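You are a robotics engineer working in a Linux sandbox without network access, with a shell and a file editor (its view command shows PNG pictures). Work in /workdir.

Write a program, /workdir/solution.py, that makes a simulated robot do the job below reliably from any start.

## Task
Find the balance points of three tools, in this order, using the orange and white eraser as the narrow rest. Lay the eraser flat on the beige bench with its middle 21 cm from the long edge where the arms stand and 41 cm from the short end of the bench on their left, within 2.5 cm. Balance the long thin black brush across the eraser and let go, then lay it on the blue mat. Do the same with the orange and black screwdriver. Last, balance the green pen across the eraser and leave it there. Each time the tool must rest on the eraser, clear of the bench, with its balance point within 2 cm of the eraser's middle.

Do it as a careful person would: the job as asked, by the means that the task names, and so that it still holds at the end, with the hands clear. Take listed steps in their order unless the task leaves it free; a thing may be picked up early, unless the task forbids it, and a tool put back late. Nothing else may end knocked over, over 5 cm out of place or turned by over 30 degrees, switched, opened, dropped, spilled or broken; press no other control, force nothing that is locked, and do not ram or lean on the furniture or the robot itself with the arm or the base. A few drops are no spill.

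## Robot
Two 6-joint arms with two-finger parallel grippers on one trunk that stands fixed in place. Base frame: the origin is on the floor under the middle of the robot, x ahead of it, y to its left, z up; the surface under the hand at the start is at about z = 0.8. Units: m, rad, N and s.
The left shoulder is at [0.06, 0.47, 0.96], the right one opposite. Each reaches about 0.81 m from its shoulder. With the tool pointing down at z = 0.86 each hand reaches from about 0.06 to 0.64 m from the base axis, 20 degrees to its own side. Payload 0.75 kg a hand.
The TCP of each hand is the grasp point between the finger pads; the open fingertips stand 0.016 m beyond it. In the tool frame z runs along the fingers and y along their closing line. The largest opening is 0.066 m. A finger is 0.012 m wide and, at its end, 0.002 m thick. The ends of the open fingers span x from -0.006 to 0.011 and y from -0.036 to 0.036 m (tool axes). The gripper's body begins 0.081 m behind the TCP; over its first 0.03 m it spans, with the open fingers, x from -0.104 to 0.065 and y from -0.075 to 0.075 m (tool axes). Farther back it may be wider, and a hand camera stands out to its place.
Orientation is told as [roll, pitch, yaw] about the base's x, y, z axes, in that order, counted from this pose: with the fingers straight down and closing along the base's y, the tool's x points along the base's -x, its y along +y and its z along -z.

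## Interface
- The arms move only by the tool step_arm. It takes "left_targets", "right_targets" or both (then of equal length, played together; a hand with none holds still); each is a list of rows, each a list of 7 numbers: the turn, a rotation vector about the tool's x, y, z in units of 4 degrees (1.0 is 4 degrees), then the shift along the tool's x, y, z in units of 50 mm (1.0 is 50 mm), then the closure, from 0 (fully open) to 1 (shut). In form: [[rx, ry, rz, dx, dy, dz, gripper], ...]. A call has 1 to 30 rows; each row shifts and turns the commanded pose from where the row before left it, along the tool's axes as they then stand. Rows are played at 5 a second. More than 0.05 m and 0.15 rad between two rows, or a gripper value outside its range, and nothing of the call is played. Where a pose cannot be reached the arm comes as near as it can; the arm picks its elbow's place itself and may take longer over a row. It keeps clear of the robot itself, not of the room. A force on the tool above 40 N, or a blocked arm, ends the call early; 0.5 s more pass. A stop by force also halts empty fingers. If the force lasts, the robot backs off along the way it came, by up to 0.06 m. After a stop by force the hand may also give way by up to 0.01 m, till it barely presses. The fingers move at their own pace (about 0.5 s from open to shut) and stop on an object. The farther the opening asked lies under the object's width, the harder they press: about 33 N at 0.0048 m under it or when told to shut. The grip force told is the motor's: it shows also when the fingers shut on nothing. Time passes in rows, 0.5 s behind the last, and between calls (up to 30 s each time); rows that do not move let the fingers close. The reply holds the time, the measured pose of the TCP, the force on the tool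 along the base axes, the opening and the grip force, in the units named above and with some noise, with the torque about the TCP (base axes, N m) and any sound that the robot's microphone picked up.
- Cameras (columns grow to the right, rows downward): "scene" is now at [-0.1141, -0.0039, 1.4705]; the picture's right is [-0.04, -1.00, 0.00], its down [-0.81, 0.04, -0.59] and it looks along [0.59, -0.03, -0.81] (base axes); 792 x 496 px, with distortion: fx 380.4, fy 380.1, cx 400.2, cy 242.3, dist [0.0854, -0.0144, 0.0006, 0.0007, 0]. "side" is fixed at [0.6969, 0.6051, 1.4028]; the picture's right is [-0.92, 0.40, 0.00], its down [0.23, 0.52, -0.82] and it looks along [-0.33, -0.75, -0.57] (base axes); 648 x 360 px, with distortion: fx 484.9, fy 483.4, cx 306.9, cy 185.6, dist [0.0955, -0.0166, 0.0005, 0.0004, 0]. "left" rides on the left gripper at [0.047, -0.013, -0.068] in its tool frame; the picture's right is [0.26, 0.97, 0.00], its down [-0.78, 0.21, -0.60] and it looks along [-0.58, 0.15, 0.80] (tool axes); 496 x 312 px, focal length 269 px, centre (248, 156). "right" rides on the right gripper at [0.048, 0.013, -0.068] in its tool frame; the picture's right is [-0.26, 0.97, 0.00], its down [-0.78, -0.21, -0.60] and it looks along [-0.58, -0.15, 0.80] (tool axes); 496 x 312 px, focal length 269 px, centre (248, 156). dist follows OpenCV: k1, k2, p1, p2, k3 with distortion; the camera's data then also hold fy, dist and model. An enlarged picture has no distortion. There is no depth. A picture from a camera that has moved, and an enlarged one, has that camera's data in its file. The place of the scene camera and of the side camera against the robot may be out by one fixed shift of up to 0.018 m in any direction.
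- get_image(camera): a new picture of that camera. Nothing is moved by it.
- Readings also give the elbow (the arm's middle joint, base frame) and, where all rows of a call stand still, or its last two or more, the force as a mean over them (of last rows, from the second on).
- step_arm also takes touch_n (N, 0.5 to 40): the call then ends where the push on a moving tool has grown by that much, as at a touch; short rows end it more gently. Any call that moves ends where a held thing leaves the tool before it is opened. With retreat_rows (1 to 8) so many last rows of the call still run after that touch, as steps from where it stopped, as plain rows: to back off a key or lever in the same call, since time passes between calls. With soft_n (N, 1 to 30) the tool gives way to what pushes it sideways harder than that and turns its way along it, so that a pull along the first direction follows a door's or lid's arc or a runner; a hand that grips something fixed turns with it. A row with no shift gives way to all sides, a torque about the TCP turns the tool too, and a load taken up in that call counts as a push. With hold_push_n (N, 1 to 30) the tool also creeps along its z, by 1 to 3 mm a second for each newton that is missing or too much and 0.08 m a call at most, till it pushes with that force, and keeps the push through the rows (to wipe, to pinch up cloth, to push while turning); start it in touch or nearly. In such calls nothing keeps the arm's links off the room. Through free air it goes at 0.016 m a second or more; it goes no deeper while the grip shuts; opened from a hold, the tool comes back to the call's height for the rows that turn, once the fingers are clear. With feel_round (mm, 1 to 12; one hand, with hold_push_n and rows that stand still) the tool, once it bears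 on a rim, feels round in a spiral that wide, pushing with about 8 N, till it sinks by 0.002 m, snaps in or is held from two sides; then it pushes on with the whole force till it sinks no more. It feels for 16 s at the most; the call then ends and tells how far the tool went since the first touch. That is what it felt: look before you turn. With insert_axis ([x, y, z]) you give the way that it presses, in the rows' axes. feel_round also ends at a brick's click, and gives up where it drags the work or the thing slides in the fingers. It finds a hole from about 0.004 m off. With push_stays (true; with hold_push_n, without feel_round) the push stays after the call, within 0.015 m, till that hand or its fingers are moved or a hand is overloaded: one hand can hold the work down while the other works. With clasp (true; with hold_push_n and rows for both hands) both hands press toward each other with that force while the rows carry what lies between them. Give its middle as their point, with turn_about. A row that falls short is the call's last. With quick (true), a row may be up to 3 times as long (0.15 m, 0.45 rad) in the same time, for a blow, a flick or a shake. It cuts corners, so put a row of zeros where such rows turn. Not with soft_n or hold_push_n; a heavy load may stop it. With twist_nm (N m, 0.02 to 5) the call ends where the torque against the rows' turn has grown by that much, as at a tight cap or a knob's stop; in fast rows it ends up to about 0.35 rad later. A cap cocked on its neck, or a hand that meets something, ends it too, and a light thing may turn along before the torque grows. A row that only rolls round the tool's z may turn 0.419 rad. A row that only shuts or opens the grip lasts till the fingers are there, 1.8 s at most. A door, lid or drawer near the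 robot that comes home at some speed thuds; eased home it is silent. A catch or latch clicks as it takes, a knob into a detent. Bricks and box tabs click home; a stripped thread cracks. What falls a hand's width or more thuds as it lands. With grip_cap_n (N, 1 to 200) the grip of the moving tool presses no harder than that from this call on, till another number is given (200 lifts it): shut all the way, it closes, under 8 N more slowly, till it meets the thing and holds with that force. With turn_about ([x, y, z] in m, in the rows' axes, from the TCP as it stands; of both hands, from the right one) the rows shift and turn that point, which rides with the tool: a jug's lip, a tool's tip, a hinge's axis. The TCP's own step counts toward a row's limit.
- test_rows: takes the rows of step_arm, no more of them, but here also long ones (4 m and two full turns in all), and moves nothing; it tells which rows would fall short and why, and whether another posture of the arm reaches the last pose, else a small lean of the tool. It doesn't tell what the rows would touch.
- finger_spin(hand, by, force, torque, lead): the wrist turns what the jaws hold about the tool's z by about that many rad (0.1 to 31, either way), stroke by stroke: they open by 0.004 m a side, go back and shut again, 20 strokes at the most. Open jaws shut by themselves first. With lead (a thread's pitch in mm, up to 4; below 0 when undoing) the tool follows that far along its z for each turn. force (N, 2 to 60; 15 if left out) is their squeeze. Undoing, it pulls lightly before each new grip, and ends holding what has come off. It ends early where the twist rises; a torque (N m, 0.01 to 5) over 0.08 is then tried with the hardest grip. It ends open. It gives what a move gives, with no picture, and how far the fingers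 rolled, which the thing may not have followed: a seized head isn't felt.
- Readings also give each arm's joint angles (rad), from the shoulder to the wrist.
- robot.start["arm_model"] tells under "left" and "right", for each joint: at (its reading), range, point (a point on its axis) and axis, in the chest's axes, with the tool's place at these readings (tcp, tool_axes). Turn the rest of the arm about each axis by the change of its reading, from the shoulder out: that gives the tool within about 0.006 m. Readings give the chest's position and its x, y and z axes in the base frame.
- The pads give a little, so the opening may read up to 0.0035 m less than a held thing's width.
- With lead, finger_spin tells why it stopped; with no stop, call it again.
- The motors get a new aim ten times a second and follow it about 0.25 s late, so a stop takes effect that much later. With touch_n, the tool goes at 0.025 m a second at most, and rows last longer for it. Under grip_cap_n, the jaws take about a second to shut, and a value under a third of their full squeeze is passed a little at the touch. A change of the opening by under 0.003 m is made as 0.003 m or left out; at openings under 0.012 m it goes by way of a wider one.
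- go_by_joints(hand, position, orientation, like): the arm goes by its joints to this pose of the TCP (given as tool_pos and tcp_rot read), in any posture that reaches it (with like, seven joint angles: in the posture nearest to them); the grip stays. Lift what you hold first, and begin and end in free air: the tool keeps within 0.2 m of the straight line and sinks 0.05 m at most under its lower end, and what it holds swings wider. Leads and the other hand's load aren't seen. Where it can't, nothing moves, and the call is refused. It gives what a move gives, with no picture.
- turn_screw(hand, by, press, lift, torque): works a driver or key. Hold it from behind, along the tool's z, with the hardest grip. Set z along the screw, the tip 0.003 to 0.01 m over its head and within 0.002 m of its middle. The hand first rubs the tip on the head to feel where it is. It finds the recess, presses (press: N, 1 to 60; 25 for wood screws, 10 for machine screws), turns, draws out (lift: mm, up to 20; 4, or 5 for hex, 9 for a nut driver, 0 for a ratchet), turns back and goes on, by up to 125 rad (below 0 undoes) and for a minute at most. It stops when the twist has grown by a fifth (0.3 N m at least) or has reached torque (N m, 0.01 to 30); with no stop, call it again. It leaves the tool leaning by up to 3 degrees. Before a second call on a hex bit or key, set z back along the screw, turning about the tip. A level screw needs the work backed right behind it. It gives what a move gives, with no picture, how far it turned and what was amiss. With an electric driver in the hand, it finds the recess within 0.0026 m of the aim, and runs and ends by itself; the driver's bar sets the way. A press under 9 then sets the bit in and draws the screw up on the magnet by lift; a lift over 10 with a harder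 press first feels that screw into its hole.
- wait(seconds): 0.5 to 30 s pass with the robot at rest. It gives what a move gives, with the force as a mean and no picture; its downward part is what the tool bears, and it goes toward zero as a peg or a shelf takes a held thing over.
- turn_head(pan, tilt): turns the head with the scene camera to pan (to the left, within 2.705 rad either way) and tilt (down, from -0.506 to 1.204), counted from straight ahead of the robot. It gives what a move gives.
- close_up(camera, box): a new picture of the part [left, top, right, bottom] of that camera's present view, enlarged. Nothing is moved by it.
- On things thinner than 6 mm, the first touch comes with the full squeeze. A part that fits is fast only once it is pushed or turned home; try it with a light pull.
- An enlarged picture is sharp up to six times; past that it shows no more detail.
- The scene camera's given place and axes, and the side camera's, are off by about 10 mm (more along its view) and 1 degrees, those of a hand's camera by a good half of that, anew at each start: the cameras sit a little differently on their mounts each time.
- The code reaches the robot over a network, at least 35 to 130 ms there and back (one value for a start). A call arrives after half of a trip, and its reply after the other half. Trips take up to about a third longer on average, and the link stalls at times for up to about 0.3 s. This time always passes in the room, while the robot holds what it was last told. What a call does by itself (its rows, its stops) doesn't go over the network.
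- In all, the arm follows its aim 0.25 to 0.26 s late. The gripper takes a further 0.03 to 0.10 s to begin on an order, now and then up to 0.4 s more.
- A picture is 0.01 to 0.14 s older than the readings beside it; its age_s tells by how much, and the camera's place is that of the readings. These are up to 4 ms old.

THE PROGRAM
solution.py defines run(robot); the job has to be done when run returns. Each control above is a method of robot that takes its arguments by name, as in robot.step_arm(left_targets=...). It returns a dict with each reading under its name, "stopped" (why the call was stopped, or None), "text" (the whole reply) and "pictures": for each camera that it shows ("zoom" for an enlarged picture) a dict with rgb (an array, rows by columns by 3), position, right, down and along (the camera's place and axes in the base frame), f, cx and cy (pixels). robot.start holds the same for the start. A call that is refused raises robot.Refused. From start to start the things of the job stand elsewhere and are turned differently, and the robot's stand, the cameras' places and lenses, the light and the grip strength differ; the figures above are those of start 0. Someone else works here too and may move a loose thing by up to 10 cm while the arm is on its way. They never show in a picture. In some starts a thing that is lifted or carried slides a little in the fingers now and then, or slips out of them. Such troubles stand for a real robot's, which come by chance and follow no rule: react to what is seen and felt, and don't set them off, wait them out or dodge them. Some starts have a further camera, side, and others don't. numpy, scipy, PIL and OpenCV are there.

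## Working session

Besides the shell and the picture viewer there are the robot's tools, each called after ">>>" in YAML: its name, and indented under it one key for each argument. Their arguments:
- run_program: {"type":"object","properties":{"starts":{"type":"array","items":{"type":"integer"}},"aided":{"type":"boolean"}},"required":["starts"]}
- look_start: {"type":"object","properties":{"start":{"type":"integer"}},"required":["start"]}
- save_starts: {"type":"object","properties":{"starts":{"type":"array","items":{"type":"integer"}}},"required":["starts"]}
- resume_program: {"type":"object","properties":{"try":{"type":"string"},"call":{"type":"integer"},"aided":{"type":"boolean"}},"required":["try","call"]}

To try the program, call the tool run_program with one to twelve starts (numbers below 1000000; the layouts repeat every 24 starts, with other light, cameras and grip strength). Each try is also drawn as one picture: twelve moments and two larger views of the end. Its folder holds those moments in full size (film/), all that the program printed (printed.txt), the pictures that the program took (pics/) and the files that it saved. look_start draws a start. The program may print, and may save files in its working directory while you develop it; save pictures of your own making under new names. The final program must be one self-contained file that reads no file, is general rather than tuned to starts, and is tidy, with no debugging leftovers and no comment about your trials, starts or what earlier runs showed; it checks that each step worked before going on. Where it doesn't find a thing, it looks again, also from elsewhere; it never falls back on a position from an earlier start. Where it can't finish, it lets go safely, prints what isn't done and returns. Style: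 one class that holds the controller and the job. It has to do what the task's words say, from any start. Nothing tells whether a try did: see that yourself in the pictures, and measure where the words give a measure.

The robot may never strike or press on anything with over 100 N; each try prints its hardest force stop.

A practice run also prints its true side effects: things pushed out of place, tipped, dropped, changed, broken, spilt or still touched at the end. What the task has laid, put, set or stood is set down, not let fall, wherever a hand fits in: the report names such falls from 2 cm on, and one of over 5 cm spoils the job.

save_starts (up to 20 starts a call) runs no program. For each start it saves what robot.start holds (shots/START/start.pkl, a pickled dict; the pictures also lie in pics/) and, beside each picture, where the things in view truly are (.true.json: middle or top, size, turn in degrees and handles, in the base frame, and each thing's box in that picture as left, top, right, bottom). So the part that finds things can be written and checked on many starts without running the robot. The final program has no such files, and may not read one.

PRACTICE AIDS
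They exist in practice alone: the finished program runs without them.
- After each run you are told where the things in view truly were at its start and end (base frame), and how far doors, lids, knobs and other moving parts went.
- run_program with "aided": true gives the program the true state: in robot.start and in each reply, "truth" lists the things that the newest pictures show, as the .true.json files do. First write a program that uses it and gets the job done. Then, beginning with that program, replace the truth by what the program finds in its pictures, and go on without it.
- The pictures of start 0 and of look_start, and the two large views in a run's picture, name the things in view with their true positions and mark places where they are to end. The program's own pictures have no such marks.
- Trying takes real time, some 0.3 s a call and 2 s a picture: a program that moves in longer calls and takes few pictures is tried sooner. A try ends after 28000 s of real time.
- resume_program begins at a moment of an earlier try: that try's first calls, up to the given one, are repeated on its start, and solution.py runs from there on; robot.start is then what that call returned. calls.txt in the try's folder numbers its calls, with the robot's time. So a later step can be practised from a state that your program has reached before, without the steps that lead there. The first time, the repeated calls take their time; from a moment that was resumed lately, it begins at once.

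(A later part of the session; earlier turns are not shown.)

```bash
            covered |= (1 - sample(view.shares[BEIGE], pixels)) * in_sight(known, pixels) > 0.7
        covered = cv2.morphologyEx(np.uint8(covered), cv2.MORPH_OPEN, np.ones((5, 5), np.uint8)) > 0
        feet = places[::2, ::2][covered[::2, ::2]]
        self.clutter = np.vstack([feet + (0, 0, height) for height in np.linspace(0, CLUTTER_HEIGHT, 8)])

    def turn_head(self, pan, tilt):
        if np.abs(np.subtract(self.reading["head pan, tilt"], (pan, tilt))).max() > 0.02:
            self.take_reading(self.robot.turn_head(pan=pan, tilt=tilt))
            self.take_reading(self.robot.wait(seconds=0.5))
            self.overview = self.robot.get_image(camera="scene")["pictures"]["scene"]
            self.loosen("scene", SCENE_ERROR / 3)

    def missing(self):
        return [name for name in ("bench", "screwdriver", "pen", "brush", "eraser", "mat") if name not in self.anchors]

    def survey(self):
        """With the arms out of the way, find everything; what doesn't show is sought from elsewhere."""
        for hand in HANDS:
            self.park(hand)
        self.turn_head(*HEAD_POSES[0])
        for name in THINGS[:0:-1]:
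            if name in self.anchors and not self.look("scene", name):
                del self.anchors[name]
        for head_pose in HEAD_POSES:
            if self.missing():
                self.turn_head(*head_pose)
                self.scan_with_head()
        self.turn_head(*HEAD_POSES[0])
        for hand in HANDS:
            if self.missing() and "bench" in self.anchors:
                self.scan_with_hand(hand)
        if self.missing():
            raise Setback("can't find the " + " or the ".join(self.missing()))

    def scan_with_head(self):
        views = [self.scene_view((0.47, y, BENCH_Z), 0.46) for y in (0.17, -0.27)]
        if "bench" not in self.anchors:
            self.find_bench(views[0])
        if "bench" in self.anchors:
            for name in self.missing():
                self.find(name, views)
            for view in views:
                self.confirm(view, ["bench"])
            self.map_clutter(views)

    def scan_with_hand(self, hand):
        side = np.sign(self.arms[hand].shoulder[1])
        for x, y, heading in ((0.27, 0.35, 0), (0.27, 0.15, 0), (0.45, 0.3, 0.8)):
            if self.missing():
                self.move(hand, lying((x, side * y, 1.02), -side * heading) @ frame(DOWN))
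                view = self.hand_view(hand)
                for name in self.missing():
                    self.find(name, [view])
        self.park(hand)

E
cat > src/e_move.py <<'E'
    # ---------------------------------------------------------------- moving

    def play(self, hand, steps):
        """Play steps of the commanded pose (shift and turn in the tool's axes) as rows."""
        rows = [[*map(float, step[3:] / np.radians(4)), *map(float, step[:3] / 0.05), self.closures[hand]]
                for step in steps]
        for first in range(0, len(rows), 30):
            targets = {hand + "_targets": rows[first:first + 30]}
            self.take_reading(self.robot.step_arm(grip_cap_n=GRIP_FORCE, **targets))
            if self.reading["stopped"]:
                self.aims[hand] = self.angles[hand]
                raise Setback(f"the {hand} arm stopped: {self.reading['stopped']}")

    def aim(self, hand, postures):
        """Lead the commanded pose through these joint angles."""
        arm, steps = self.arms[hand], []
        poses = [forward(arm, angles) for angles in (self.aims[hand], *postures)]
        for before, after in zip(poses, poses[1:]):
            whole = difference(inverse(before) @ after)
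            count = int(max(np.linalg.norm(whole[:3]) / 0.048, np.linalg.norm(whole[3:]) / 0.145)) + 1
            steps += [difference(inverse(nudge(whole * i / count)) @ nudge(whole * (i + 1) / count))
                      for i in range(count)]
        self.parked.discard(hand)
        self.play(hand, steps + [np.zeros(6)])
        low, high = friction_band(arm, self.angles[hand])
        self.aims[hand] = np.clip(postures[-1], self.angles[hand] - high - 0.03, self.angles[hand] - low + 0.03)

    def move(self, hand, goal, pace=0.03):
        """Move the tool straight to a true pose, leading each joint by what friction holds it back."""
        arm = self.arms[hand]
        postures = np.unwrap(backward(arm, straight_path(arm, self.pose(hand), goal, pace)), axis=0)
        postures += self.angles[hand] - postures[0]
        lag, commands = self.angles[hand] - self.aims[hand], []
        for before, after in zip(postures, postures[1:]):
            low, high = friction_band(arm, after)
            if len(postures) == 2:
                low, high = np.minimum(low, lag), np.maximum(high, lag)
            lag = lag + (np.where(after > before, low, high) - lag) * ramp(np.abs(after - before), 0.001, 0.003)
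            commands.append(after - lag)
        self.aim(hand, commands)

    def settle(self, hand, goal, tolerance=0.0015):
        """Move gently to a pose, and correct what is left of the way."""
        for _ in range(5):
            error = difference(inverse(self.pose(hand)) @ goal)
            if np.linalg.norm(error[:3]) < tolerance and np.linalg.norm(error[3:]) < 8 * tolerance:
                break
            self.move(hand, goal, 0.008)

    def relax(self, hand):
        """Ease the commands off, so that friction alone holds the arm where it is."""
        low, high = friction_band(self.arms[hand], self.angles[hand])
        self.aim(hand, [self.angles[hand] - (low + high) / 2])

    def touch_down(self, hand, goal):
        """Lower the tool through a pose till it is held up, and take the load off again."""
        self.settle(hand, raised(goal, 0.004))
        shortfall = 0
        for _ in range(8):
            height = self.pose(hand)[2, 3] - goal[2, 3] - 0.0025
            self.move(hand, raised(goal, height))
            missed = self.pose(hand)[2, 3] - goal[2, 3] - height
            shortfall = shortfall + missed if missed > 0.001 else 0
            if shortfall > 0.0035 or height < -0.007:
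                break
        self.relax(hand)

    def set_opening(self, hand, width):
        closure = float(np.clip(1 - width / FULL_OPENING, 0, 1))
        if closure != self.closures[hand]:
            self.closures[hand] = closure
            self.play(hand, np.zeros((3, 6)))

    def hover_pose(self, hand, pose, back):
        """A pose well above this one and back toward the camera's side, within easy reach."""
        arm = self.arms[hand]
        pose = frame(None, back * np.cross((0, 0, 1), pose[:3, 1]) + (0, 0, BENCH_Z + 0.12 - pose[2, 3])) @ pose
        wrist = pose[:3, 3] - arm.last * pose[:3, 2] - arm.shoulder
        radius = np.hypot(*wrist[:2])
        pose[:2, 3] += wrist[:2] * (np.clip(radius, 0.2, 0.52) / radius - 1)
        return pose

    def withdraw(self, hand):
        """Lift the empty hand straight out from among the things, to where it overlooks them."""
        pose = self.pose(hand)
        if pose[2, 3] < BENCH_Z + 0.1:
            self.move(hand, raised(pose, 0.04), 0.01)
            self.move(hand, self.hover_pose(hand, pose, 0))
            self.move(hand, self.hover_pose(hand, pose, 0.05))
        self.set_opening(hand, FULL_OPENING)

    def park(self, hand):
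        if hand not in self.parked:
            self.withdraw(hand)
            self.move(hand, frame(DOWN, PARKING[hand]))
            self.parked.add(hand)

E
cat > src/f_plan.py <<'E'
    # ---------------------------------------------------------------- planning

    def spot(self):
        """The eraser's wanted pose, with its length across the bench."""
        return self.pose("bench") @ frame(None, (SPOT_FROM_FRONT - RAIL_WIDTH, -SPOT_FROM_LEFT, AXIS_HEIGHT["eraser"]))

    def mat_inset(self, points):
        """How far points lie inside the mat's edges."""
        return (np.array(MAT_SIZE[:2]) / 2 - np.abs(apply(inverse(self.pose("mat")), points)[..., :2])).min(axis=-1)

    def spot_distance(self, points, half_length):
        """How far points lie from the strip that the eraser and a tool across it take up."""
        beyond = np.abs(apply(inverse(self.spot()), points)[..., :2]) - (0.031, half_length)
        return np.linalg.norm(np.maximum(beyond, 0), axis=-1)

    def gap(self, name, poses, other):
        """The gap, seen from above, between a thing at these poses and another where it lies."""
        axis = apply(self.pose(other), spine(other))[:, :2]
        distances = cKDTree(axis).query(apply(poses, spine(name))[..., :2])[0]
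        return distances.min(axis=-1) - (WIDTH[name] + WIDTH[other]) / 2

    def crowding(self, name, poses):
        """The cost of laying a thing at these poses for its nearness to everything else."""
        gaps = [self.gap(name, poses, other) for other in self.others(name)]
        distances = cKDTree(self.clutter).query(apply(poses, spine(name)), distance_upper_bound=0.07)[0]
        gap = np.min(gaps + [distances.min(axis=1) - WIDTH[name] / 2], axis=0)
        return np.where(gap > 0.008, 4 * ramp(gap, 0.04, 0.008) ** 2, np.inf)

    def spot_goals(self, name):
        turns = np.radians([0, 15, -15])
        poses = np.array([self.spot() @ lying((0, 0, 0), angle + flip) for flip in (0, np.pi) for angle in turns])
        return SimpleNamespace(support="bench", poses=poses, costs=np.tile(6 * np.abs(turns), 2))

    def balance_goals(self, name):
        eraser = self.pose("eraser")
        above = (*eraser[:2, 3], BENCH_Z + 2 * AXIS_HEIGHT["eraser"] + AXIS_HEIGHT[name])
        poses = np.array([lying(above, heading_of(eraser) + angle) @ frame(None, (-self.balance_points[name], 0, 0))
                          for angle in (np.pi / 2, -np.pi / 2)])
        gap = np.min([self.gap(name, poses, other) for other in TOOLS if other != name], axis=0)
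        return SimpleNamespace(support="eraser", poses=poses, costs=3 * ramp(gap, 0.02, 0))

    def mat_goals(self, name):
        """Poses on the mat; the brush leaves the screwdriver's best place free."""
        places = box(np.arange(-0.1, 0.101, 0.01), np.arange(-0.07, 0.071, 0.01), (0.0015 + AXIS_HEIGHT[name],))
        poses = self.pose("mat") @ np.array([lying(place, heading) for place in places
                                             for heading in np.radians(np.arange(0, 360, 15))])
        points = apply(poses, spine(name))
        inset = self.mat_inset(points).min(axis=1) - WIDTH[name] / 4
        costs = self.crowding(name, poses) + 3 * ramp(inset, 0.025, 0) ** 2 + 250 * np.maximum(-inset, 0)
        if name == "brush" and "screwdriver" not in self.balanced:
            later = self.mat_goals("screwdriver")
            best = np.argmin(np.min([self.laying_costs(grasp, later) for grasp in self.grasps("screwdriver")], axis=0))
            distances = cKDTree(apply(later.poses[best], spine("screwdriver"))).query(points)[0].min(axis=1)
            costs = costs + 5 * ramp(distances, 0.055, 0.035)
        return SimpleNamespace(support="mat", poses=poses, costs=costs)

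    def free_goals(self, name):
        """Poses on the bare bench, away from its edges and from the eraser's spot."""
        places = box(np.arange(0.03, 0.36, 0.025), -np.arange(0.06, 0.85, 0.03), (AXIS_HEIGHT[name],))
        poses = np.array([lying(place, heading) for place in places for heading in np.radians(np.arange(0, 360, 30))])
        margin = (apply(poses, spine(name))[..., :2] * (1, -1)).min(axis=(1, 2))
        poses, margin = self.pose("bench") @ poses[margin > 0], margin[margin > 0]
        points = apply(poses, spine(name))
        free = (self.spot_distance(points, 0.1).min(axis=1) > 0.035) & (self.mat_inset(points).max(axis=1) < -0.02)
        costs = self.crowding(name, poses[free]) + ramp(margin[free], 0.04, 0)
        return SimpleNamespace(support="bench", poses=poses[free], costs=costs)

    def relay_goals(self, name, goals):
        """Free poses, each with the cost of taking the thing on from there to a goal."""
        relays = self.free_goals(name)
        relays.costs += np.min([strain(self.arms[grasp.hand], relays.poses @ grasp.pose)
                                + self.laying_costs(grasp, goals).min() for grasp in self.grasps(name)], axis=0)
        return relays

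    def grasps(self, name):
        """Ways to hold a thing by its sides: the tool's pose in the thing's frame, and a cost."""
        balance, depth = self.balance_points[name], min(AXIS_HEIGHT[name], 0.009)
        tips = corners_of(fingers(0, DARK))
        for way, tilt in itertools.product((1, -1), np.radians([0, 10, 18, 25, 31, 36, 40])):
            rotation = turn([0, 0, (way < 0) * np.pi]) @ turn([0, -tilt, 0]) @ DOWN
            height = -depth - (tips @ rotation[2]).min()
            for along in np.unique(np.clip(balance - way * np.array([-0.024, 0, 0.024, 0.05]), *GRIP_STRETCH[name])):
                pose = frame(rotation, (along - rotation[0] @ (0.003, 0, 0.011), 0, height))
                ahead = way * (balance - along)
                cost = (tilt / 0.35) ** 2 + ((ahead - 0.008) / (0.02 if name == "screwdriver" else 0.03)) ** 2
                for hand in HANDS:
                    yield SimpleNamespace(hand=hand, pose=pose, cost=cost)

    def laying_costs(self, grasp, goals):
        arm = self.arms[grasp.hand]
        wrists = apply(goals.poses, [grasp.pose[:3, 3] - arm.last * grasp.pose[:3, 2]])[:, 0]
        near = np.isfinite(goals.costs) & (np.linalg.norm(wrists - arm.shoulder, axis=1) < arm.upper + arm.fore)
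        costs = np.full(len(near), np.inf)
        if near.any():
            costs[near] = grasp.cost + goals.costs[near] + strain(arm, goals.poses[near] @ grasp.pose)
        return costs

    def obstacles(self, name):
        """What the hand must keep off while it handles a thing."""
        things = np.vstack([apply(self.pose(other), self.clouds[other]) for other in self.others(name)])
        everything = np.vstack([things, self.clutter])
        return SimpleNamespace(things=cKDTree(things), clutter=cKDTree(self.clutter),
                               plan=cKDTree(everything[:, :2]), heights=everything[:, 2])

    def room(self, name, pose, obstacles):
        """The cost of having the hand open round a thing at this pose, and the opening to use."""
        choices = []
        for spare, cost in ((0.028, 0), (0.02, 0.3), (0.012, 1.5)):
            opening = WIDTH[name] + spare
            if opening not in self.clouds:
                pieces = fingers(opening, DARK)
                self.clouds[opening] = np.vstack([cloud(pieces[::4], 0.004), cloud(pieces, 0.012), self.clouds["hand"]])
            points = apply(pose, self.clouds[opening])
            points = points[points[:, 2] < BENCH_Z + CLUTTER_HEIGHT + 0.02]
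            to_things, to_clutter = (tree.query(points, distance_upper_bound=0.02)[0].min()
                                     for tree in (obstacles.things, obstacles.clutter))
            choices.append((cost + 10 * ramp(to_things, 0.009, 0.001) ** 2 + 20 * ramp(to_clutter, 0.02, 0.004) ** 2,
                            opening))
            if choices[-1][0] < cost + 0.2:
                break
        return min(choices)

    def carry_height(self, name, grasp, start, end, obstacles):
        """How high a thing's underside must ride over the bench; infinite if the arm can't follow."""
        arm = self.arms[grasp.hand]
        path = straight_path(arm, start, end, 0.015)
        if len(path) > 4 and not np.isfinite(strain(arm, path[2:-2])).all():
            return np.inf
        swept = apply(path @ inverse(grasp.pose), spine(name)).reshape(-1, 3)[:, :2]
        under = cKDTree(swept).query(obstacles.plan.data, distance_upper_bound=WIDTH[name] / 2 + 0.012)[0]
        return np.max(obstacles.heights[np.isfinite(under)], initial=BENCH_Z + 0.004) - BENCH_Z + 0.014

    def plan(self, name, goals, grasps):
        """The cheapest way to take a thing to one of the goals, or None."""
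        obstacles, lies = self.obstacles(name), unrolled(self.pose(name))
        detours = 2 * np.linalg.norm(apply(goals.poses, spine(name)) - apply(lies, spine(name)), axis=2).max(axis=1)
        candidates = []
        for grasp in grasps:
            start = lies @ grasp.pose
            cost = 0 if self.holder[name] else strain(self.arms[grasp.hand], start[None])[0]
            if np.isfinite(cost):
                crowded, opening = self.room(name, start, obstacles)
                costs = cost + crowded + detours + self.laying_costs(grasp, goals)
                candidates += [SimpleNamespace(cost=costs[i], grasp=grasp, opening=opening, goal=goals.poses[i])
                               for i in np.argsort(costs)[:40] if np.isfinite(costs[i])]
        best, least = None, np.inf
        for plan in sorted(candidates, key=lambda plan: plan.cost)[:200]:
            if plan.cost < least:
                end = plan.goal @ plan.grasp.pose
                height = self.carry_height(name, plan.grasp, lies @ plan.grasp.pose, end, obstacles)
                plan.cost += self.room(name, end, obstacles)[0] + (max(height - 0.027, 0) / 0.015) ** 2
                if plan.cost < least:
                    best, least = plan, plan.cost
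                    best.support, best.on_support = goals.support, inverse(self.pose(goals.support)) @ plan.goal
        return best

E
cat > src/g_job.py <<'E'
    # ---------------------------------------------------------------- handling

    def underside(self, name):
        """How high a thing's or a hand's lowest point is over the bench."""
        return apply(self.pose(name), corners_of(self.pieces(name)))[:, 2].min() - BENCH_Z

    def pick(self, name, plan):
        """Close in on a thing, looking at each stage, and grip it."""
        hand = plan.grasp.hand
        self.park(HANDS[hand == "left"])
        planned = apply(self.pose(name), spine(name))

        def target():
            return unrolled(self.pose(name)) @ plan.grasp.pose

        def check(allowed):
            if not self.look(hand, name):
                raise Setback(f"the {name} isn't where it was")
            return np.abs(apply(self.pose(name), spine(name)) - planned).max() < allowed

        self.move(hand, self.hover_pose(hand, target(), 0.05))
        if not check(0.012):
            return False
        self.move(hand, raised(target(), 0.055), 0.02)
        self.set_opening(hand, plan.opening)
        for height in (2 * AXIS_HEIGHT[name] + 0.008, 0.005):
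            if not check(0.02):
                self.withdraw(hand)
                return False
            self.settle(hand, raised(target(), height))
        if apply(target(), corners_of(self.pieces(hand)))[:, 2].min() < BENCH_Z + 0.0045:
            self.touch_down(hand, target())
        else:
            self.settle(hand, raised(target(), -0.001), 0.001)
        self.dev_note("pre-grip", hand, name)  #DEV
        in_hand = difference(plan.grasp.pose @ inverse(self.pose(hand)) @ self.pose(name)) * (1, 0, 1, 0, 1, 0)
        self.set_opening(hand, 0)
        self.jostle(name)
        self.assume(name, self.pose(hand) @ inverse(plan.grasp.pose) @ nudge(in_hand), HELD_ERROR, hand)
        self.dev_note("gripped", hand, name)  #DEV
        self.check_grip(name)
        self.move(hand, raised(self.pose(hand), 0.016), 0.006)
        self.check_hold(name)
        return True

    def jostle(self, name):
        """Allow for the things next to this one having been brushed."""
        for other in self.others(name):
            if self.gap(name, self.pose(name), other) < 0.03:
                self.loosen(other, JOSTLE_ERROR)

    def check_grip(self, name):
        if self.opening(self.holder[name]) < 0.003:
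            raise Setback(f"the {name} isn't in the fingers")

    def check_hold(self, name, *also):
        """See how a thing sits in the fingers, and where these other things are; return those that show."""
        self.check_grip(name)
        self.loosen(name, SLIDE_ERROR)
        found = self.look(self.holder[name], name, *also) + self.look("scene", name, *also)
        if name not in found:
            raise Setback(f"the {name} doesn't show in the fingers")
        return found

    def present_grasp(self, name):
        """How a thing is held now, leaving out any roll about its own axis."""
        hand = self.holder[name]
        pose = inverse(self.pose(name)) @ self.pose(hand)
        roll = np.arctan(pose[2, 1] / pose[1, 1])
        return SimpleNamespace(hand=hand, pose=frame(turn([-roll, 0, 0])) @ pose, cost=0)

    def carry(self, name, goal):
        """Carry a held thing low over whatever is in the way, to above its goal."""
        grasp = self.present_grasp(name)
        end = goal @ grasp.pose
        height = self.carry_height(name, grasp, self.pose(grasp.hand), end, self.obstacles(name))
        if not np.isfinite(height):
            raise Setback(f"the {name} can't be carried as it is held")
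        for pose, pace in ((self.pose(name), 0.008), (goal, 0.016)):
            level = lying((*pose[:2, 3], BENCH_Z + AXIS_HEIGHT[name] + height), heading_of(pose))
            self.move(grasp.hand, level @ grasp.pose, pace)

    def lay(self, name, plan):
        """Carry a held thing to its goal, line it up by sight, set it down and let go."""
        hand = self.holder[name]
        watched = [] if plan.support == "bench" else [plan.support]

        def target():
            goal = self.pose(plan.support) @ plan.on_support
            if np.linalg.norm(goal[:2, 3] - plan.goal[:2, 3]) > 0.015:
                raise Setback(f"the {plan.support} has moved")
            return lying((*goal[:2, 3], plan.goal[2, 3]), heading_of(goal)) @ self.present_grasp(name).pose

        self.carry(name, plan.goal)
        found = self.check_hold(name, *watched)
        if plan.support == "eraser":
            self.settle(hand, raised(target(), 0.006))
            if "eraser" not in found + self.check_hold(name, "eraser"):
                raise Setback("the eraser isn't where it was")
            self.settle(hand, raised(target(), 0.003))
            self.dev_note("over", hand, name)  #DEV
            for _ in range(3):
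                if self.pose(hand)[2, 3] > target()[2, 3] + 0.0005:
                    self.move(hand, target())
            self.relax(hand)
        else:
            self.touch_down(hand, target())
        self.check_grip(name)
        self.dev_note("set", hand, name)  #DEV
        self.let_go(name)

    def let_go(self, name):
        hand = self.holder[name]
        opening = self.room(name, self.pose(hand), self.obstacles(name))[1]
        self.jostle(name)
        self.assume_resting(name, self.pose(name))
        self.set_opening(hand, max(self.opening(hand) + 0.006, 0.014))
        self.dev_note("loosed", hand, name)  #DEV
        self.set_opening(hand, opening)
        self.dev_note("opened", hand, name)  #DEV
        self.withdraw(hand)

    def bring(self, name, make_goals):
        """Take a thing to one of its goals, by way of a free place if no single grip serves."""
        relayed = False
        for _ in range(6):
            goals, grasps = make_goals(name), list(self.grasps(name))
            plan = direct = self.plan(name, goals, grasps)
            if not direct or (direct.cost > 7 and not relayed):
                relay = self.plan(name, self.relay_goals(name, goals), grasps)
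                if relay and (not direct or relay.cost + 4 < direct.cost):
                    plan = relay
            if not plan:
                raise Setback(f"the {name} or its place is out of reach")
            if self.pick(name, plan):
                self.lay(name, plan)
                self.take_reading(self.robot.wait(seconds=3 if plan.support == "eraser" else 0.5))
                names = [name, "eraser"] if plan.support == "eraser" else [name]
                if name not in self.look(plan.grasp.hand, *names) + self.look("scene", *names):
                    raise Setback(f"the {name} isn't where it was laid")
                if plan is direct:
                    return
                relayed = True
        raise Setback(f"the {name} hasn't got to its place")

    def free_hands(self):
        """Set down whatever is still held, at the nearest free place or else right below."""
        for name in LOOSE:
            hand = self.holder.get(name)
            if not hand:
                continue
            try:
                self.check_hold(name)
                plan = self.plan(name, self.free_goals(name), [self.present_grasp(name)])
                if plan:
                    self.lay(name, plan)
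            except Setback as setback:
                print(f"Setback: {setback}.")
            if self.holder[name]:
                if self.opening(hand) > 0.003:
                    self.touch_down(hand, raised(self.pose(hand), -min(self.underside(name), self.underside(hand))))
                self.let_go(name)

    # ---------------------------------------------------------------- the job

    def eraser_in_place(self):
        return np.linalg.norm(self.pose("eraser")[:2, 3] - self.spot()[:2, 3]) < 0.014

    def on_mat(self, name):
        return self.mat_inset(self.pose(name)[:3, 3]) > 0.018

    def rests_balanced(self, name):
        point = apply(self.pose(name), (self.balance_points[name], 0, 0))
        return self.underside(name) > 0.005 and np.linalg.norm(point[:2] - self.pose("eraser")[:2, 3]) < 0.016

    def balance(self, name):
        """Lay a tool across the eraser; if it tips, its balance point lies toward the low end."""
        self.bring(name, self.balance_goals)
        if self.rests_balanced(name):
            self.balanced.add(name)
            print(f"The {name} balances {1000 * self.balance_points[name]:+.0f} mm from its middle toward its tip.")
        elif abs(self.pose(name)[2, 0]) > 0.06:
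            self.balance_points[name] -= 0.008 * np.sign(self.pose(name)[2, 0])
            print(f"The {name} tipped; trying a point nearer its low end.")

    def next_step(self):
        """What to do next as things now lie: a function and its arguments, or None when all is done."""
        for name in TOOLS[:2]:
            if name in self.balanced and not self.on_mat(name):
                return self.bring, name, self.mat_goals
        due = next((name for name in TOOLS[:2] if name not in self.balanced), "pen")
        in_place = self.eraser_in_place()
        if in_place and due in self.balanced and self.rests_balanced(due):
            return None
        for name in TOOLS:
            distance = self.spot_distance(apply(self.pose(name), spine(name)), 0.011 if name == due else 0.075).min()
            on_eraser = self.gap(name, self.pose(name), "eraser") < -0.008
            if (distance < WIDTH[name] / 2 + 0.016 or on_eraser) and (name != due or not in_place):
                return self.bring, name, self.free_goals
        return (self.balance, due) if in_place else (self.bring, "eraser", self.spot_goals)

    def undone(self):
        """The parts of the job that aren't done, in words."""
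        if self.missing():
            return [f"the {name} isn't found" for name in self.missing()]
        parts = [f"the {name} hasn't been balanced" for name in TOOLS[:2] if name not in self.balanced]
        parts += [f"the {name} isn't on the mat" for name in TOOLS[:2] if not self.on_mat(name)]
        parts += [] if self.eraser_in_place() else ["the eraser isn't at its spot"]
        return parts + ([] if self.rests_balanced("pen") else ["the pen isn't balanced"])

    def run(self):
        for hand in HANDS:
            self.hand_view(hand, self.robot.start["pictures"][hand])
        unsure, setbacks = True, 0
        for _ in range(MAX_STEPS):
            try:
                if unsure or not self.next_step():
                    self.free_hands()
                    self.survey()
                    unsure = False
                step = self.next_step()
                if not step:
                    print("Done: the brush and the screwdriver lie on the mat, and the pen is balanced.")
                    return
                step[0](*step[1:])
                setbacks = 0
            except (Setback, self.robot.Refused) as setback:
                print(f"Setback: {setback}.")
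                unsure, setbacks = True, setbacks + 1
                if setbacks > 5:
                    break
        try:
            self.free_hands()
            for hand in HANDS:
                self.park(hand)
        except (Setback, self.robot.Refused) as setback:
            print(f"Setback: {setback}.")
        print("Not done: " + "; ".join(self.undone()) + ".")


def run(robot):
    BalanceJob(robot).run()
E
cat > src/z_dev.py <<'E'


# ---- development wrapper
import os, time, pickle, traceback
np.set_printoptions(precision=1, suppress=True, linewidth=220)
UU = np.r_[[1000] * 3, [57.3] * 3]
class Spy:
    def __init__(s, r):
        s._r = r; s.start = r.start; s.Refused = r.Refused; s.truth = {}; s.n = 0; s.upd(r.start)
    def upd(s, r):
        for t in r.get('truth', []) or []:
            if 'centre' in t: s.truth[t['name'].split()[-1]] = dict(t, n=s.n)
            elif t['name'] == 'test bench': s.truth['bench'] = dict(centre=[0.255, t['top'][1] + .86, .8], yaw=0, tilt=0, n=s.n)
        return r
    def __getattr__(s, k):
        def f(**a):
            s.n += 1
            return s.upd(getattr(s._r, k)(**a))
        return f
class DevJob(BalanceJob):
    NOTES = False
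    def __init__(s, r):
        s.f = open('dev.txt', 'w', buffering=1); s.im = None; os.makedirs('ov', exist_ok=True); super().__init__(Spy(r))
    def dev(s, t): print(f"[{s.robot.n:3d} {s.reading['time']:5.0f}] {t}", file=s.f)
    def make_view(s, camera, picture):
        v = super().make_view(camera, picture); v.n = s.robot.n; v.k = 1.6 if camera in HANDS else 1
        v.im = cv2.resize(np.uint8(v.rgb[..., ::-1]), None, fx=v.k, fy=v.k)
        c, _ = cv2.findContours(np.uint8(s.cover(v, HANDS, 0)), cv2.RETR_LIST, cv2.CHAIN_APPROX_NONE)
        cv2.drawContours(v.im, [np.int32(k * v.k) for k in c], -1, (255, 0, 255), 1)
        cv2.putText(v.im, f'{v.n} {camera}', (5, 25), 0, .8, (0, 0, 255), 2); s.flush(v)
        return v
    def flush(s, v): cv2.imwrite(f'ov_{v.n:03d}_{v.camera}.jpg', v.im)
    def dev_fit(s, v, name, hidden, pose, edges, matched, surprise):
        s.dev(f"      fit {v.camera} {name} {matched}/{edges.sought} m{surprise:.0f}")
        ok = matched >= max(25, .5 * edges.sought) and surprise <= 45
        for p in edge_points(v.lens, pose, s.pieces(name), hidden)[1]:
            cv2.circle(v.im, tuple(int(x) for x in ((p + .5) * v.k - .5) * 16), 14, (255, 255, 0) if ok else (0, 0, 255), -1, cv2.LINE_AA, 4)
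        s.flush(v)
    def where(s, n):
        p = s.pose(n); t = s.robot.truth.get(n)
        o = f"{n} {p[:3, 3] * 1000} h{np.degrees(heading_of(p)):.1f} p{np.degrees(np.arcsin(p[2, 0])):.1f}"
        if t: o += f" ERR {(p[:3, 3] - t['centre']) * 1000} h{np.degrees(wrap(heading_of(p) - np.radians(t.get('yaw', 0)))):.1f} tilt {t.get('tilt')} {t.get('foot_top_z')}" + ('' if t['n'] == s.robot.n else ' (old)')
        if s.holder.get(n): q = inverse(s.pose(s.holder[n])) @ p; o += f" inhand {q[:3, 3] * 1000} {q[1:3, 0] * 57.3}"
        return o
    def look(s, camera, *names):
        r = super().look(camera, *names)
        for n in names: s.dev(f"  look {camera} {'' if n in r else 'MISSED '}{s.where(n)}")
        return r
    def dev_note(s, tag, hand, name):
        if s.NOTES and s.robot.truth: s.make_view(hand, s.robot.get_image(camera=hand)['pictures'][hand])
        T = s.robot.truth
        s.dev(f" {tag} {hand} w{s.opening(hand) * 1000:.1f} g{s.reading[hand + '_grip_force']} tips {s.underside(hand) * 1000:.1f} F{s.reading[hand + '_force']} {s.where(name)}" + (f" TRUE {T[name]['centre']} {T[name].get('yaw')} eraser {T['eraser']['centre']} {T['eraser'].get('yaw')}" if s.NOTES and T else ''))
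    def move(s, hand, goal, pace=0.03):
        d = (goal[:3, 3] - s.pose(hand)[:3, 3]) * 1000
        super().move(hand, goal, pace); p = s.pose(hand)
        s.dev(f"    move {hand} by {d} err {(p[:3, 3] - goal[:3, 3]) * 1000} {difference(inverse(goal) @ p)[3:] * 57.3} tips {s.underside(hand) * 1000:.1f} F{s.reading[hand + '_force']} lag {(s.angles[hand] - s.aims[hand]) * 1000} w{s.opening(hand) * 1000:.1f}")
    def take_reading(s, r):
        super().take_reading(r)
        x = [l for l in r['text'].split('\n') if not l.startswith(('left', 'right', 'time', 'chest', 'head', 'truth'))]
        if r['stopped'] or x: s.dev(f"!! {r['stopped']} {str(x)[:300]}")
    def plan(s, name, goals, grasps):
        t = time.process_time(); p = super().plan(name, goals, grasps)
        if p: g = p.grasp.pose; s.dev(f"plan {name}->{goals.support} cost {p.cost:.1f} {p.grasp.hand} at {g[:3, 3] * 1000} way {-np.sign(g[0, 0])} tilt {np.degrees(np.arccos(-g[2, 2])):.0f} open {p.opening * 1000:.0f} goal {p.goal[:3, 3] * 1000} h{np.degrees(heading_of(p.goal)):.0f} q {backward(s.arms[p.grasp.hand], np.array([s.pose(name) @ g, p.goal @ g]))[:, 2:].round(2).tolist()} ({time.process_time() - t:.1f}s)")
        else: s.dev(f"plan {name}->{goals.support} none")
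        return p
    def survey(s):
        s.dev('SURVEY'); super().survey(); s.dev('  ' + s.where('bench'))
    def balance(s, name):
        super().balance(name); T = s.robot.truth
        e = apply(inverse(s.pose(name)), s.pose('eraser')[:3, 3]) * 1000
        o = f"BAL {name} {name in s.balanced} under {s.underside(name) * 1000:.1f} pitch {np.degrees(np.arcsin(s.pose(name)[2, 0])):.1f} eraser at {e[:2]}"
        if T: o += f" true {(apply(inverse(lying(T[name]['centre'], np.radians(T[name].get('yaw', 0)))), T['eraser']['centre']) * 1000)[:2]} tilt {T[name].get('tilt')} {T[name]['foot_top_z']}"
        s.dev(o); print(o)
def run(robot):
    J = DevJob(robot)
    try: J.run()
    finally:
        for h in HANDS: J.dev(f"{h} joints {J.state[J.blocks[h, 'joints']] * 57.3} mount {J.state[J.blocks[h, 'mount']] * UU}")
        J.dev(f"cpu {time.process_time():.0f}")
E
cat > build.sh <<'E'
#!/bin/bash
# build.sh dev [extra.py] | final
cd /workdir
cat src/[a-g]_*.py > core.py
if [ "$1" = final ]; then grep -v '#DEV$' core.py > solution.py; else cat core.py src/z_dev.py $2 > solution.py; fi
cat core.py src/z_dev.py > vis.py
python3 -m py_compile solution.py && wc -l solution.py
E
chmod +x build.sh; echo "DevJob.NOTES=True" > x_notes.py; ./build.sh dev x_notes.py
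cat > t6.py <<'E'
# offline planning check on the saved layouts
from vis import *
import json,glob,sys
os.chdir('/workdir/pics')
class P(DevJob):
    def dev(s,t): print('  ',t)
for st in map(int,sys.argv[1:]):
    start=pickle.load(open(f'../shots/{st}/start.pkl','rb')); T=[]
    for f in glob.glob(f'../shots/{st}/pics/*.true.json'): T+=json.load(open(f))['things']
    J=P(SimpleNamespace(start=dict(start,truth=T),Refused=None)); T=J.robot.truth
    if any(n not in T for n in THINGS): print(st,'missing',[n for n in THINGS if n not in T]); continue
    for n in THINGS: J.assume(n,lying(T[n]['centre'],np.radians(T[n]['yaw'])),LYING_ERROR)
    yL=T['bench']['centre'][1]; J.clutter=box(np.arange(.48,.8,.01),yL-.785+np.arange(-.15,.131,.01),np.linspace(.8,.87,8))
    print(st,'yL',yL,'mat',T['mat']['centre'],T['mat']['yaw'])
    def pick(n,p): return True
    def lay(n,p):
        J.assume(n,p.goal,LYING_ERROR)
        if p.support=='mat': print('      inset',J.mat_inset(apply(p.goal,spine(n))).min().round(3),J.mat_inset(p.goal[:3,3]).round(3))
    J.pick=pick; J.lay=lay; J.look=lambda c,*n:list(n); J.robot.wait=lambda **k:start; J.take_reading=lambda r:0; J.robot.truth={}
    for i in range(12):
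        s=J.next_step()
        if not s: break
        try: s[0](*s[1:])
        except Setback as e: print(e); break
E
time python3 t6.py 0 1 2 3 4 5 6 7 8 9 10 11 | grep -v 'BAL\|balances' | cut -c1-200
```

```text
1360 solution.py
0 yL 0.30999999999999994 mat [0.662, -0.111, 0.801] 80.0
   plan eraser->bench cost 0.5 right at [-3.   0.   9.9] way -1.0 tilt 0 open 50 goal [ 420.  -100.   806.1] h180 q [[1.39, 0.0, 0.99, 1.08], [1.07, 0.0, 1.14, 0.79]] (0.0s)
   plan brush->eraser cost 1.3 right at [32.   0.  12.7] way -1.0 tilt 10 open 42 goal [420.  -92.  816.6] h-90 q [[1.0, -0.17, 1.08, 1.1], [1.31, 0.16, 0.94, -0.95]] (0.0s)
   plan brush->mat cost 6.7 right at [36.1  0.  13.4] way -1.0 tilt 31 open 42 goal [635.9 -86.1 806.9] h-145 q [[1.54, 0.73, 0.7, -1.51], [0.83, 0.02, 0.67, -0.04]] (0.1s)
      inset 0.014 0.07
   plan screwdriver->eraser cost 15.0 left at [-68.    0.    8.6] way 1.0 tilt 36 open 60 goal [ 420. -140.  827.] h-90 q [[1.06, -0.31, 1.64, 2.66], [0.8, -0.55, 0.81, 1.01]] (0.0s)
   plan screwdriver->bench cost 1.4 left at [-49.   0.   7.] way -1.0 tilt 0 open 60 goal [310.   70.  814.8] h90 q [[1.62, 0.0, 0.9, -0.72], [1.09, 0.0, 1.14, 0.51]] (0.0s)
   plan screwdriver->eraser cost 1.3 right at [-63.    0.    8.1] way 1.0 tilt 10 open 60 goal [420. -60. 827.] h90 q [[1.13, 0.1, 0.97, -0.57], [1.3, 0.16, 0.95, -0.94]] (0.0s)
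   plan screwdriver->mat cost 3.8 right at [-65.9   0.    8.8] way 1.0 tilt 25 open 60 goal [ 656.8 -140.5  817.3] h35 q [[1.48, 0.52, 0.75, -1.3], [0.98, 0.09, 0.73, -0.19]] (0.1s)
      inset 0.028 0.1
   plan pen->eraser cost 1.0 right at [21.  0. 11.] way -1.0 tilt 0 open 38 goal [ 420.  -100.   817.2] h-90 q [[1.53, 0.0, 0.92, 0.59], [1.16, 0.0, 1.12, -0.8]] (0.0s)
1 yL 0.26 mat [0.624, -0.1, 0.801] 153.0
   plan eraser->bench cost 0.4 right at [-3.   0.   9.9] way -1.0 tilt 0 open 50 goal [ 420.  -150.   806.1] h180 q [[1.25, 0.0, 1.05, 0.93], [1.27, 0.0, 1.04, 0.72]] (0.0s)
   plan brush->eraser cost 1.7 right at [32.   0.  12.7] way -1.0 tilt 10 open 42 goal [ 420.  -142.   816.6] h-90 q [[0.97, -0.18, 1.11, 1.19], [1.47, 0.18, 0.88, -1.05]] (0.0s)
   plan brush->mat cost 5.2 right at [36.1  0.  13.4] way -1.0 tilt 31 open 42 goal [ 650.6 -136.   806.9] h-162 q [[1.66, 0.77, 0.72, -1.65], [0.91, -0.21, 0.65, 0.39]] (0.1s)
      inset 0.024 0.08
   plan screwdriver->eraser none
   plan screwdriver->bench cost 1.6 left at [-49.   0.   7.] way -1.0 tilt 0 open 60 goal [285.   50.  814.8] h90 q [[1.45, 0.0, 0.97, -0.52], [1.05, -0.0, 1.16, 0.45]] (0.0s)
   plan screwdriver->eraser cost 1.1 right at [-61.   0.   7.] way 1.0 tilt 0 open 60 goal [ 420. -110.  827.] h90 q [[1.11, 0.0, 1.13, -0.46], [1.35, 0.0, 1.05, -0.88]] (0.0s)
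   plan screwdriver->mat cost 3.4 right at [-64.5   0.    8.7] way 1.0 tilt 18 open 60 goal [597.3 -86.4 817.3] h18 q [[1.54, 0.37, 0.8, -1.24], [0.91, -0.14, 0.92, 0.45]] (0.1s)
      inset 0.028 0.1
   plan pen->eraser cost 1.2 right at [21.  0. 11.] way -1.0 tilt 0 open 38 goal [ 420.  -150.   817.2] h-90 q [[2.39, -0.0, 0.6, 0.43], [1.35, 0.0, 1.03, -0.88]] (0.0s)
2 yL 0.30999999999999994 mat [0.673, -0.186, 0.801] 8.0
   plan eraser->bench cost 3.4 right at [16.5  0.  11.6] way -1.0 tilt 18 open 34 goal [ 420.  -100.   806.1] h180 q [[0.95, -0.32, 1.05, 1.22], [1.38, -0.35, 0.81, 1.14]] (0.0s)
   plan brush->eraser cost 7.9 left at [37.   0.  13.2] way -1.0 tilt 36 open 42 goal [ 420.  -108.   816.6] h90 q [[1.27, 0.79, 0.81, -1.6], [0.81, -0.56, 0.8, 1.02]] (0.0s)
   plan brush->bench cost 2.2 left at [31.   0.  12.7] way -1.0 tilt 10 open 42 goal [310.  -20.  804.4] h90 q [[0.95, 0.16, 1.09, -1.0], [1.23, -0.11, 0.91, 0.59]] (0.0s)
   plan brush->eraser cost 1.3 right at [-13.    0.   11.6] way 1.0 tilt 0 open 42 goal [ 420.  -108.   816.6] h90 q [[1.16, -0.0, 1.09, -0.52], [1.16, 0.0, 1.12, -0.8]] (0.0s)
   plan brush->mat cost 4.2 right at [-17.9   0.   13.4] way 1.0 tilt 25 open 42 goal [ 629.2 -161.9  806.9] h38 q [[1.48, 0.53, 0.74, -1.31], [0.88, 0.12, 0.78, -0.27]] (0.1s)
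      inset 0.021 0.07
   plan screwdriver->eraser cost 16.8 left at [-67.1   0.    8.8] way 1.0 tilt 31 open 60 goal [ 420. -140.  827.] h-90 q [[0.84, -0.32, 1.65, 2.53], [0.69, -0.42, 0.92, 0.88]] (0.0s)
   plan screwdriver->bench cost 1.3 left at [-49.   0.   7.] way -1.0 tilt 0 open 60 goal [310.   70.  814.8] h90 q [[1.38, 0.0, 1.0, -0.82], [1.09, 0.0, 1.14, 0.51]] (0.0s)
   plan screwdriver->eraser cost 1.3 right at [-63.    0.    8.1] way 1.0 tilt 10 open 60 goal [420. -60. 827.] h90 q [[1.13, 0.1, 0.97, -0.57], [1.3, 0.16, 0.95, -0.94]] (0.0s)
   plan screwdriver->mat cost 3.8 right at [-64.5   0.    8.7] way 1.0 tilt 18 open 60 goal [ 664.5 -197.3  817.3] h38 q [[1.4, 0.33, 0.83, -1.11], [0.91, 0.11, 0.92, -0.35]] (0.1s)
      inset 0.032 0.09
   plan pen->eraser cost 0.9 right at [21.  0. 11.] way -1.0 tilt 0 open 38 goal [ 420.  -100.   817.2] h-90 q [[1.53, 0.0, 0.92, 0.63], [1.16, 0.0, 1.12, -0.8]] (0.0s)
3 yL 0.30999999999999994 mat [0.584, -0.167, 0.801] -87.0
   plan eraser->bench cost 0.3 right at [-3.   0.   9.9] way -1.0 tilt 0 open 50 goal [ 420.  -100.   806.1] h180 q [[1.08, -0.0, 1.13, 0.93], [1.07, -0.0, 1.14, 0.79]] (0.0s)
   plan brush->eraser cost 1.1 right at [30.   0.  11.6] way -1.0 tilt 0 open 42 goal [420.  -92.  816.6] h-90 q [[1.03, -0.0, 1.15, 1.15], [1.17, 0.0, 1.12, -0.8]] (0.0s)
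   plan brush->mat cost 2.3 right at [32.   0.  12.7] way -1.0 tilt 10 open 42 goal [ 542.  -129.1  806.9] h-117 q [[1.31, 0.16, 0.94, -0.95], [0.97, 0.1, 1.04, -0.59]] (0.1s)
      inset 0.02 0.06
   plan screwdriver->eraser cost 12.6 left at [-41.2   0.    8.3] way -1.0 tilt 40 open 60 goal [420. -60. 827.] h90 q [[1.29, 0.91, 0.7, -1.56], [0.68, -0.6, 0.8, 1.0]] (0.0s)
   plan screwdriver->bench cost 2.2 left at [-45.5   0.    8.7] way -1.0 tilt 18 open 60 goal [310.   10.  814.8] h90 q [[0.99, 0.27, 0.97, -0.94], [1.13, -0.21, 0.84, 0.63]] (0.0s)
   plan screwdriver->eraser cost 0.9 right at [-61.   0.   7.] way 1.0 tilt 0 open 60 goal [420. -60. 827.] h90 q [[1.25, 0.0, 1.07, -0.54], [1.16, 0.0, 1.13, -0.8]] (0.0s)
   plan screwdriver->mat cost 1.6 right at [-63.    0.    8.1] way 1.0 tilt 10 open 60 goal [ 584.5 -177.   817.3] h63 q [[1.3, 0.16, 0.95, -0.94], [1.04, 0.13, 1.03, -0.75]] (0.1s)
      inset 0.032 0.1
   plan pen->eraser cost 1.1 right at [21.  0. 11.] way -1.0 tilt 0 open 38 goal [ 420.  -100.   817.2] h-90 q [[1.9, 0.0, 0.77, 0.44], [1.16, 0.0, 1.12, -0.8]] (0.0s)
4 missing ['mat']
5 yL 0.30999999999999994 mat [0.611, -0.197, 0.801] -1.0
   plan pen->bench cost 0.3 right at [-3.  0. 11.] way -1.0 tilt 0 open 38 goal [ 385. -260.  805.] h180 q [[1.6, 0.0, 0.89, 0.74], [1.73, 0.0, 0.84, 0.57]] (0.1s)
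   plan eraser->bench cost 0.5 right at [-3.   0.   9.9] way -1.0 tilt 0 open 50 goal [ 420.  -100.   806.1] h180 q [[1.41, 0.0, 0.98, 1.07], [1.07, -0.0, 1.14, 0.8]] (0.0s)
   plan brush->eraser cost 1.6 right at [32.   0.  12.7] way -1.0 tilt 10 open 42 goal [420.  -92.  816.6] h-90 q [[0.99, -0.18, 1.12, 1.31], [1.31, 0.16, 0.94, -0.95]] (0.0s)
   plan brush->mat cost 2.6 right at [32.   0.  12.7] way -1.0 tilt 10 open 42 goal [ 561.7 -156.1  806.9] h-151 q [[1.31, 0.16, 0.94, -0.95], [1.02, -0.01, 0.99, 0.07]] (0.1s)
      inset 0.011 0.06
   plan screwdriver->eraser cost 19.3 left at [-67.1   0.    8.8] way 1.0 tilt 31 open 60 goal [ 420. -140.  827.] h-90 q [[0.79, -0.2, 1.74, 2.77], [0.69, -0.42, 0.92, 0.88]] (0.0s)
   plan screwdriver->bench cost 1.6 left at [-49.   0.   7.] way -1.0 tilt 0 open 60 goal [310.   70.  814.8] h90 q [[1.45, -0.0, 0.97, -0.49], [1.09, -0.0, 1.14, 0.51]] (0.0s)
   plan screwdriver->eraser cost 1.3 right at [-63.    0.    8.1] way 1.0 tilt 10 open 60 goal [420. -60. 827.] h90 q [[1.13, 0.1, 0.97, -0.57], [1.3, 0.16, 0.95, -0.94]] (0.0s)
   plan screwdriver->mat cost 1.7 right at [-63.    0.    8.1] way 1.0 tilt 10 open 60 goal [ 610.8 -207.   817.3] h29 q [[1.3, 0.16, 0.95, -0.94], [1.1, 0.02, 0.96, -0.08]] (0.1s)
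      inset 0.039 0.09
   plan pen->eraser cost 1.0 right at [21.  0. 11.] way -1.0 tilt 0 open 38 goal [ 420.  -100.   817.2] h-90 q [[1.81, 0.0, 0.8, 0.61], [1.17, 0.0, 1.12, -0.8]] (0.0s)
6 yL 0.26 mat [0.624, -0.147, 0.801] 3.0
   plan eraser->bench cost 0.7 right at [-3.   0.   9.9] way -1.0 tilt 0 open 50 goal [ 420.  -150.   806.1] h180 q [[1.28, -0.0, 1.04, 1.14], [1.27, 0.0, 1.04, 0.72]] (0.0s)
   plan brush->eraser cost 5.6 right at [34.9  0.  13.4] way -1.0 tilt 25 open 42 goal [ 420.  -142.   816.6] h-90 q [[0.81, -0.46, 1.12, 1.4], [1.61, 0.58, 0.73, -1.45]] (0.0s)
   plan brush->mat cost 2.4 right at [33.5  0.  13.3] way -1.0 tilt 18 open 42 goal [ 582.5 -119.1  806.9] h-147 q [[1.55, 0.38, 0.79, -1.25], [0.97, -0.01, 0.86, 0.02]] (0.1s)
      inset 0.021 0.07
   plan screwdriver->eraser none
   plan screwdriver->bench cost 1.5 left at [-49.   0.   7.] way -1.0 tilt 0 open 60 goal [285.   50.  814.8] h90 q [[1.58, 0.0, 0.91, -0.7], [1.05, 0.0, 1.16, 0.45]] (0.0s)
   plan screwdriver->eraser cost 1.1 right at [-61.   0.   7.] way 1.0 tilt 0 open 60 goal [ 420. -110.  827.] h90 q [[1.11, 0.0, 1.13, -0.46], [1.35, 0.0, 1.05, -0.88]] (0.0s)
   plan screwdriver->mat cost 2.1 right at [-63.    0.    8.1] way 1.0 tilt 10 open 60 goal [ 615.1 -167.5  817.3] h33 q [[1.46, 0.18, 0.9, -1.05], [0.95, 0.02, 1.03, -0.1]] (0.1s)
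      inset 0.029 0.08
   plan pen->eraser cost 1.1 right at [21.  0. 11.] way -1.0 tilt 0 open 38 goal [ 420.  -150.   817.2] h-90 q [[1.81, 0.0, 0.8, 0.33], [1.35, 0.0, 1.03, -0.88]] (0.0s)
7 yL 0.30999999999999994 mat [0.624, -0.127, 0.801] 113.0
   plan eraser->bench cost 0.7 right at [-3.   0.   9.9] way -1.0 tilt 0 open 50 goal [ 420.  -100.   806.1] h180 q [[1.08, 0.0, 1.13, 1.19], [1.07, 0.0, 1.14, 0.79]] (0.0s)
   plan brush->eraser cost 1.0 right at [30.   0.  11.6] way -1.0 tilt 0 open 42 goal [420.  -92.  816.6] h-90 q [[1.37, 0.0, 1.0, 1.15], [1.17, 0.0, 1.11, -0.8]] (0.0s)
   plan brush->mat cost 3.8 right at [34.9  0.  13.4] way -1.0 tilt 25 open 42 goal [ 659.2 -209.8  806.9] h-142 q [[1.49, 0.53, 0.74, -1.31], [0.94, 0.19, 0.76, -0.42]] (0.1s)
      inset 0.019 0.04
   plan screwdriver->eraser cost 13.3 left at [-41.2   0.    8.3] way -1.0 tilt 40 open 60 goal [420. -60. 827.] h90 q [[1.37, 0.92, 0.5, -1.38], [0.68, -0.6, 0.8, 1.0]] (0.0s)
   plan screwdriver->bench cost 2.3 left at [-45.5   0.    8.7] way -1.0 tilt 18 open 60 goal [310.   10.  814.8] h90 q [[1.01, 0.21, 0.9, -0.67], [1.13, -0.21, 0.84, 0.63]] (0.0s)
   plan screwdriver->eraser cost 0.9 right at [-61.   0.   7.] way 1.0 tilt 0 open 60 goal [420. -60. 827.] h90 q [[1.25, 0.0, 1.06, -0.54], [1.16, -0.0, 1.13, -0.8]] (0.0s)
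   plan screwdriver->mat cost 4.5 right at [-65.9   0.    8.8] way 1.0 tilt 25 open 60 goal [612.3 -99.4 817.3] h68 q [[1.48, 0.52, 0.75, -1.3], [0.87, 0.37, 0.92, -0.93]] (0.1s)
      inset 0.028 0.1
   plan pen->eraser cost 1.1 right at [21.  0. 11.] way -1.0 tilt 0 open 38 goal [ 420.  -100.   817.2] h-90 q [[2.25, 0.0, 0.64, 0.55], [1.17, 0.0, 1.12, -0.8]] (0.0s)
8 yL 0.30999999999999994 mat [0.747, -0.129, 0.801] 84.0
   plan eraser->bench cost 0.7 right at [-3.   0.   9.9] way -1.0 tilt 0 open 50 goal [ 420.  -100.   806.1] h180 q [[1.49, -0.0, 0.94, 1.16], [1.07, 0.0, 1.14, 0.79]] (0.0s)
   plan brush->eraser cost 7.0 left at [37.   0.  13.2] way -1.0 tilt 36 open 42 goal [ 420.  -108.   816.6] h90 q [[1.06, 0.72, 0.81, -1.38], [0.81, -0.56, 0.8, 1.02]] (0.0s)
   plan brush->bench cost 3.8 left at [34.9  0.  13.4] way -1.0 tilt 25 open 42 goal [310.  -80.  804.4] h90 q [[0.9, 0.42, 0.94, -1.09], [1.2, -0.34, 0.69, 0.75]] (0.0s)
   plan brush->mat cost 15.3 right at [-46.    0.   13.2] way 1.0 tilt 36 open 42 goal [ 710.9 -185.5  806.9] h39 q [[1.64, 0.92, 0.7, -1.76], [0.83, 0.35, 0.62, -0.57]] (0.1s)
   plan brush->bench cost 15.4 right at [-13.    0.   11.6] way 1.0 tilt 0 open 42 goal [ 510.  -200.   804.4] h90 q [[1.16, 0.0, 1.12, -0.8], [1.07, 0.0, 1.14, -1.05]] (0.1s)
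      inset 0.013 0.07
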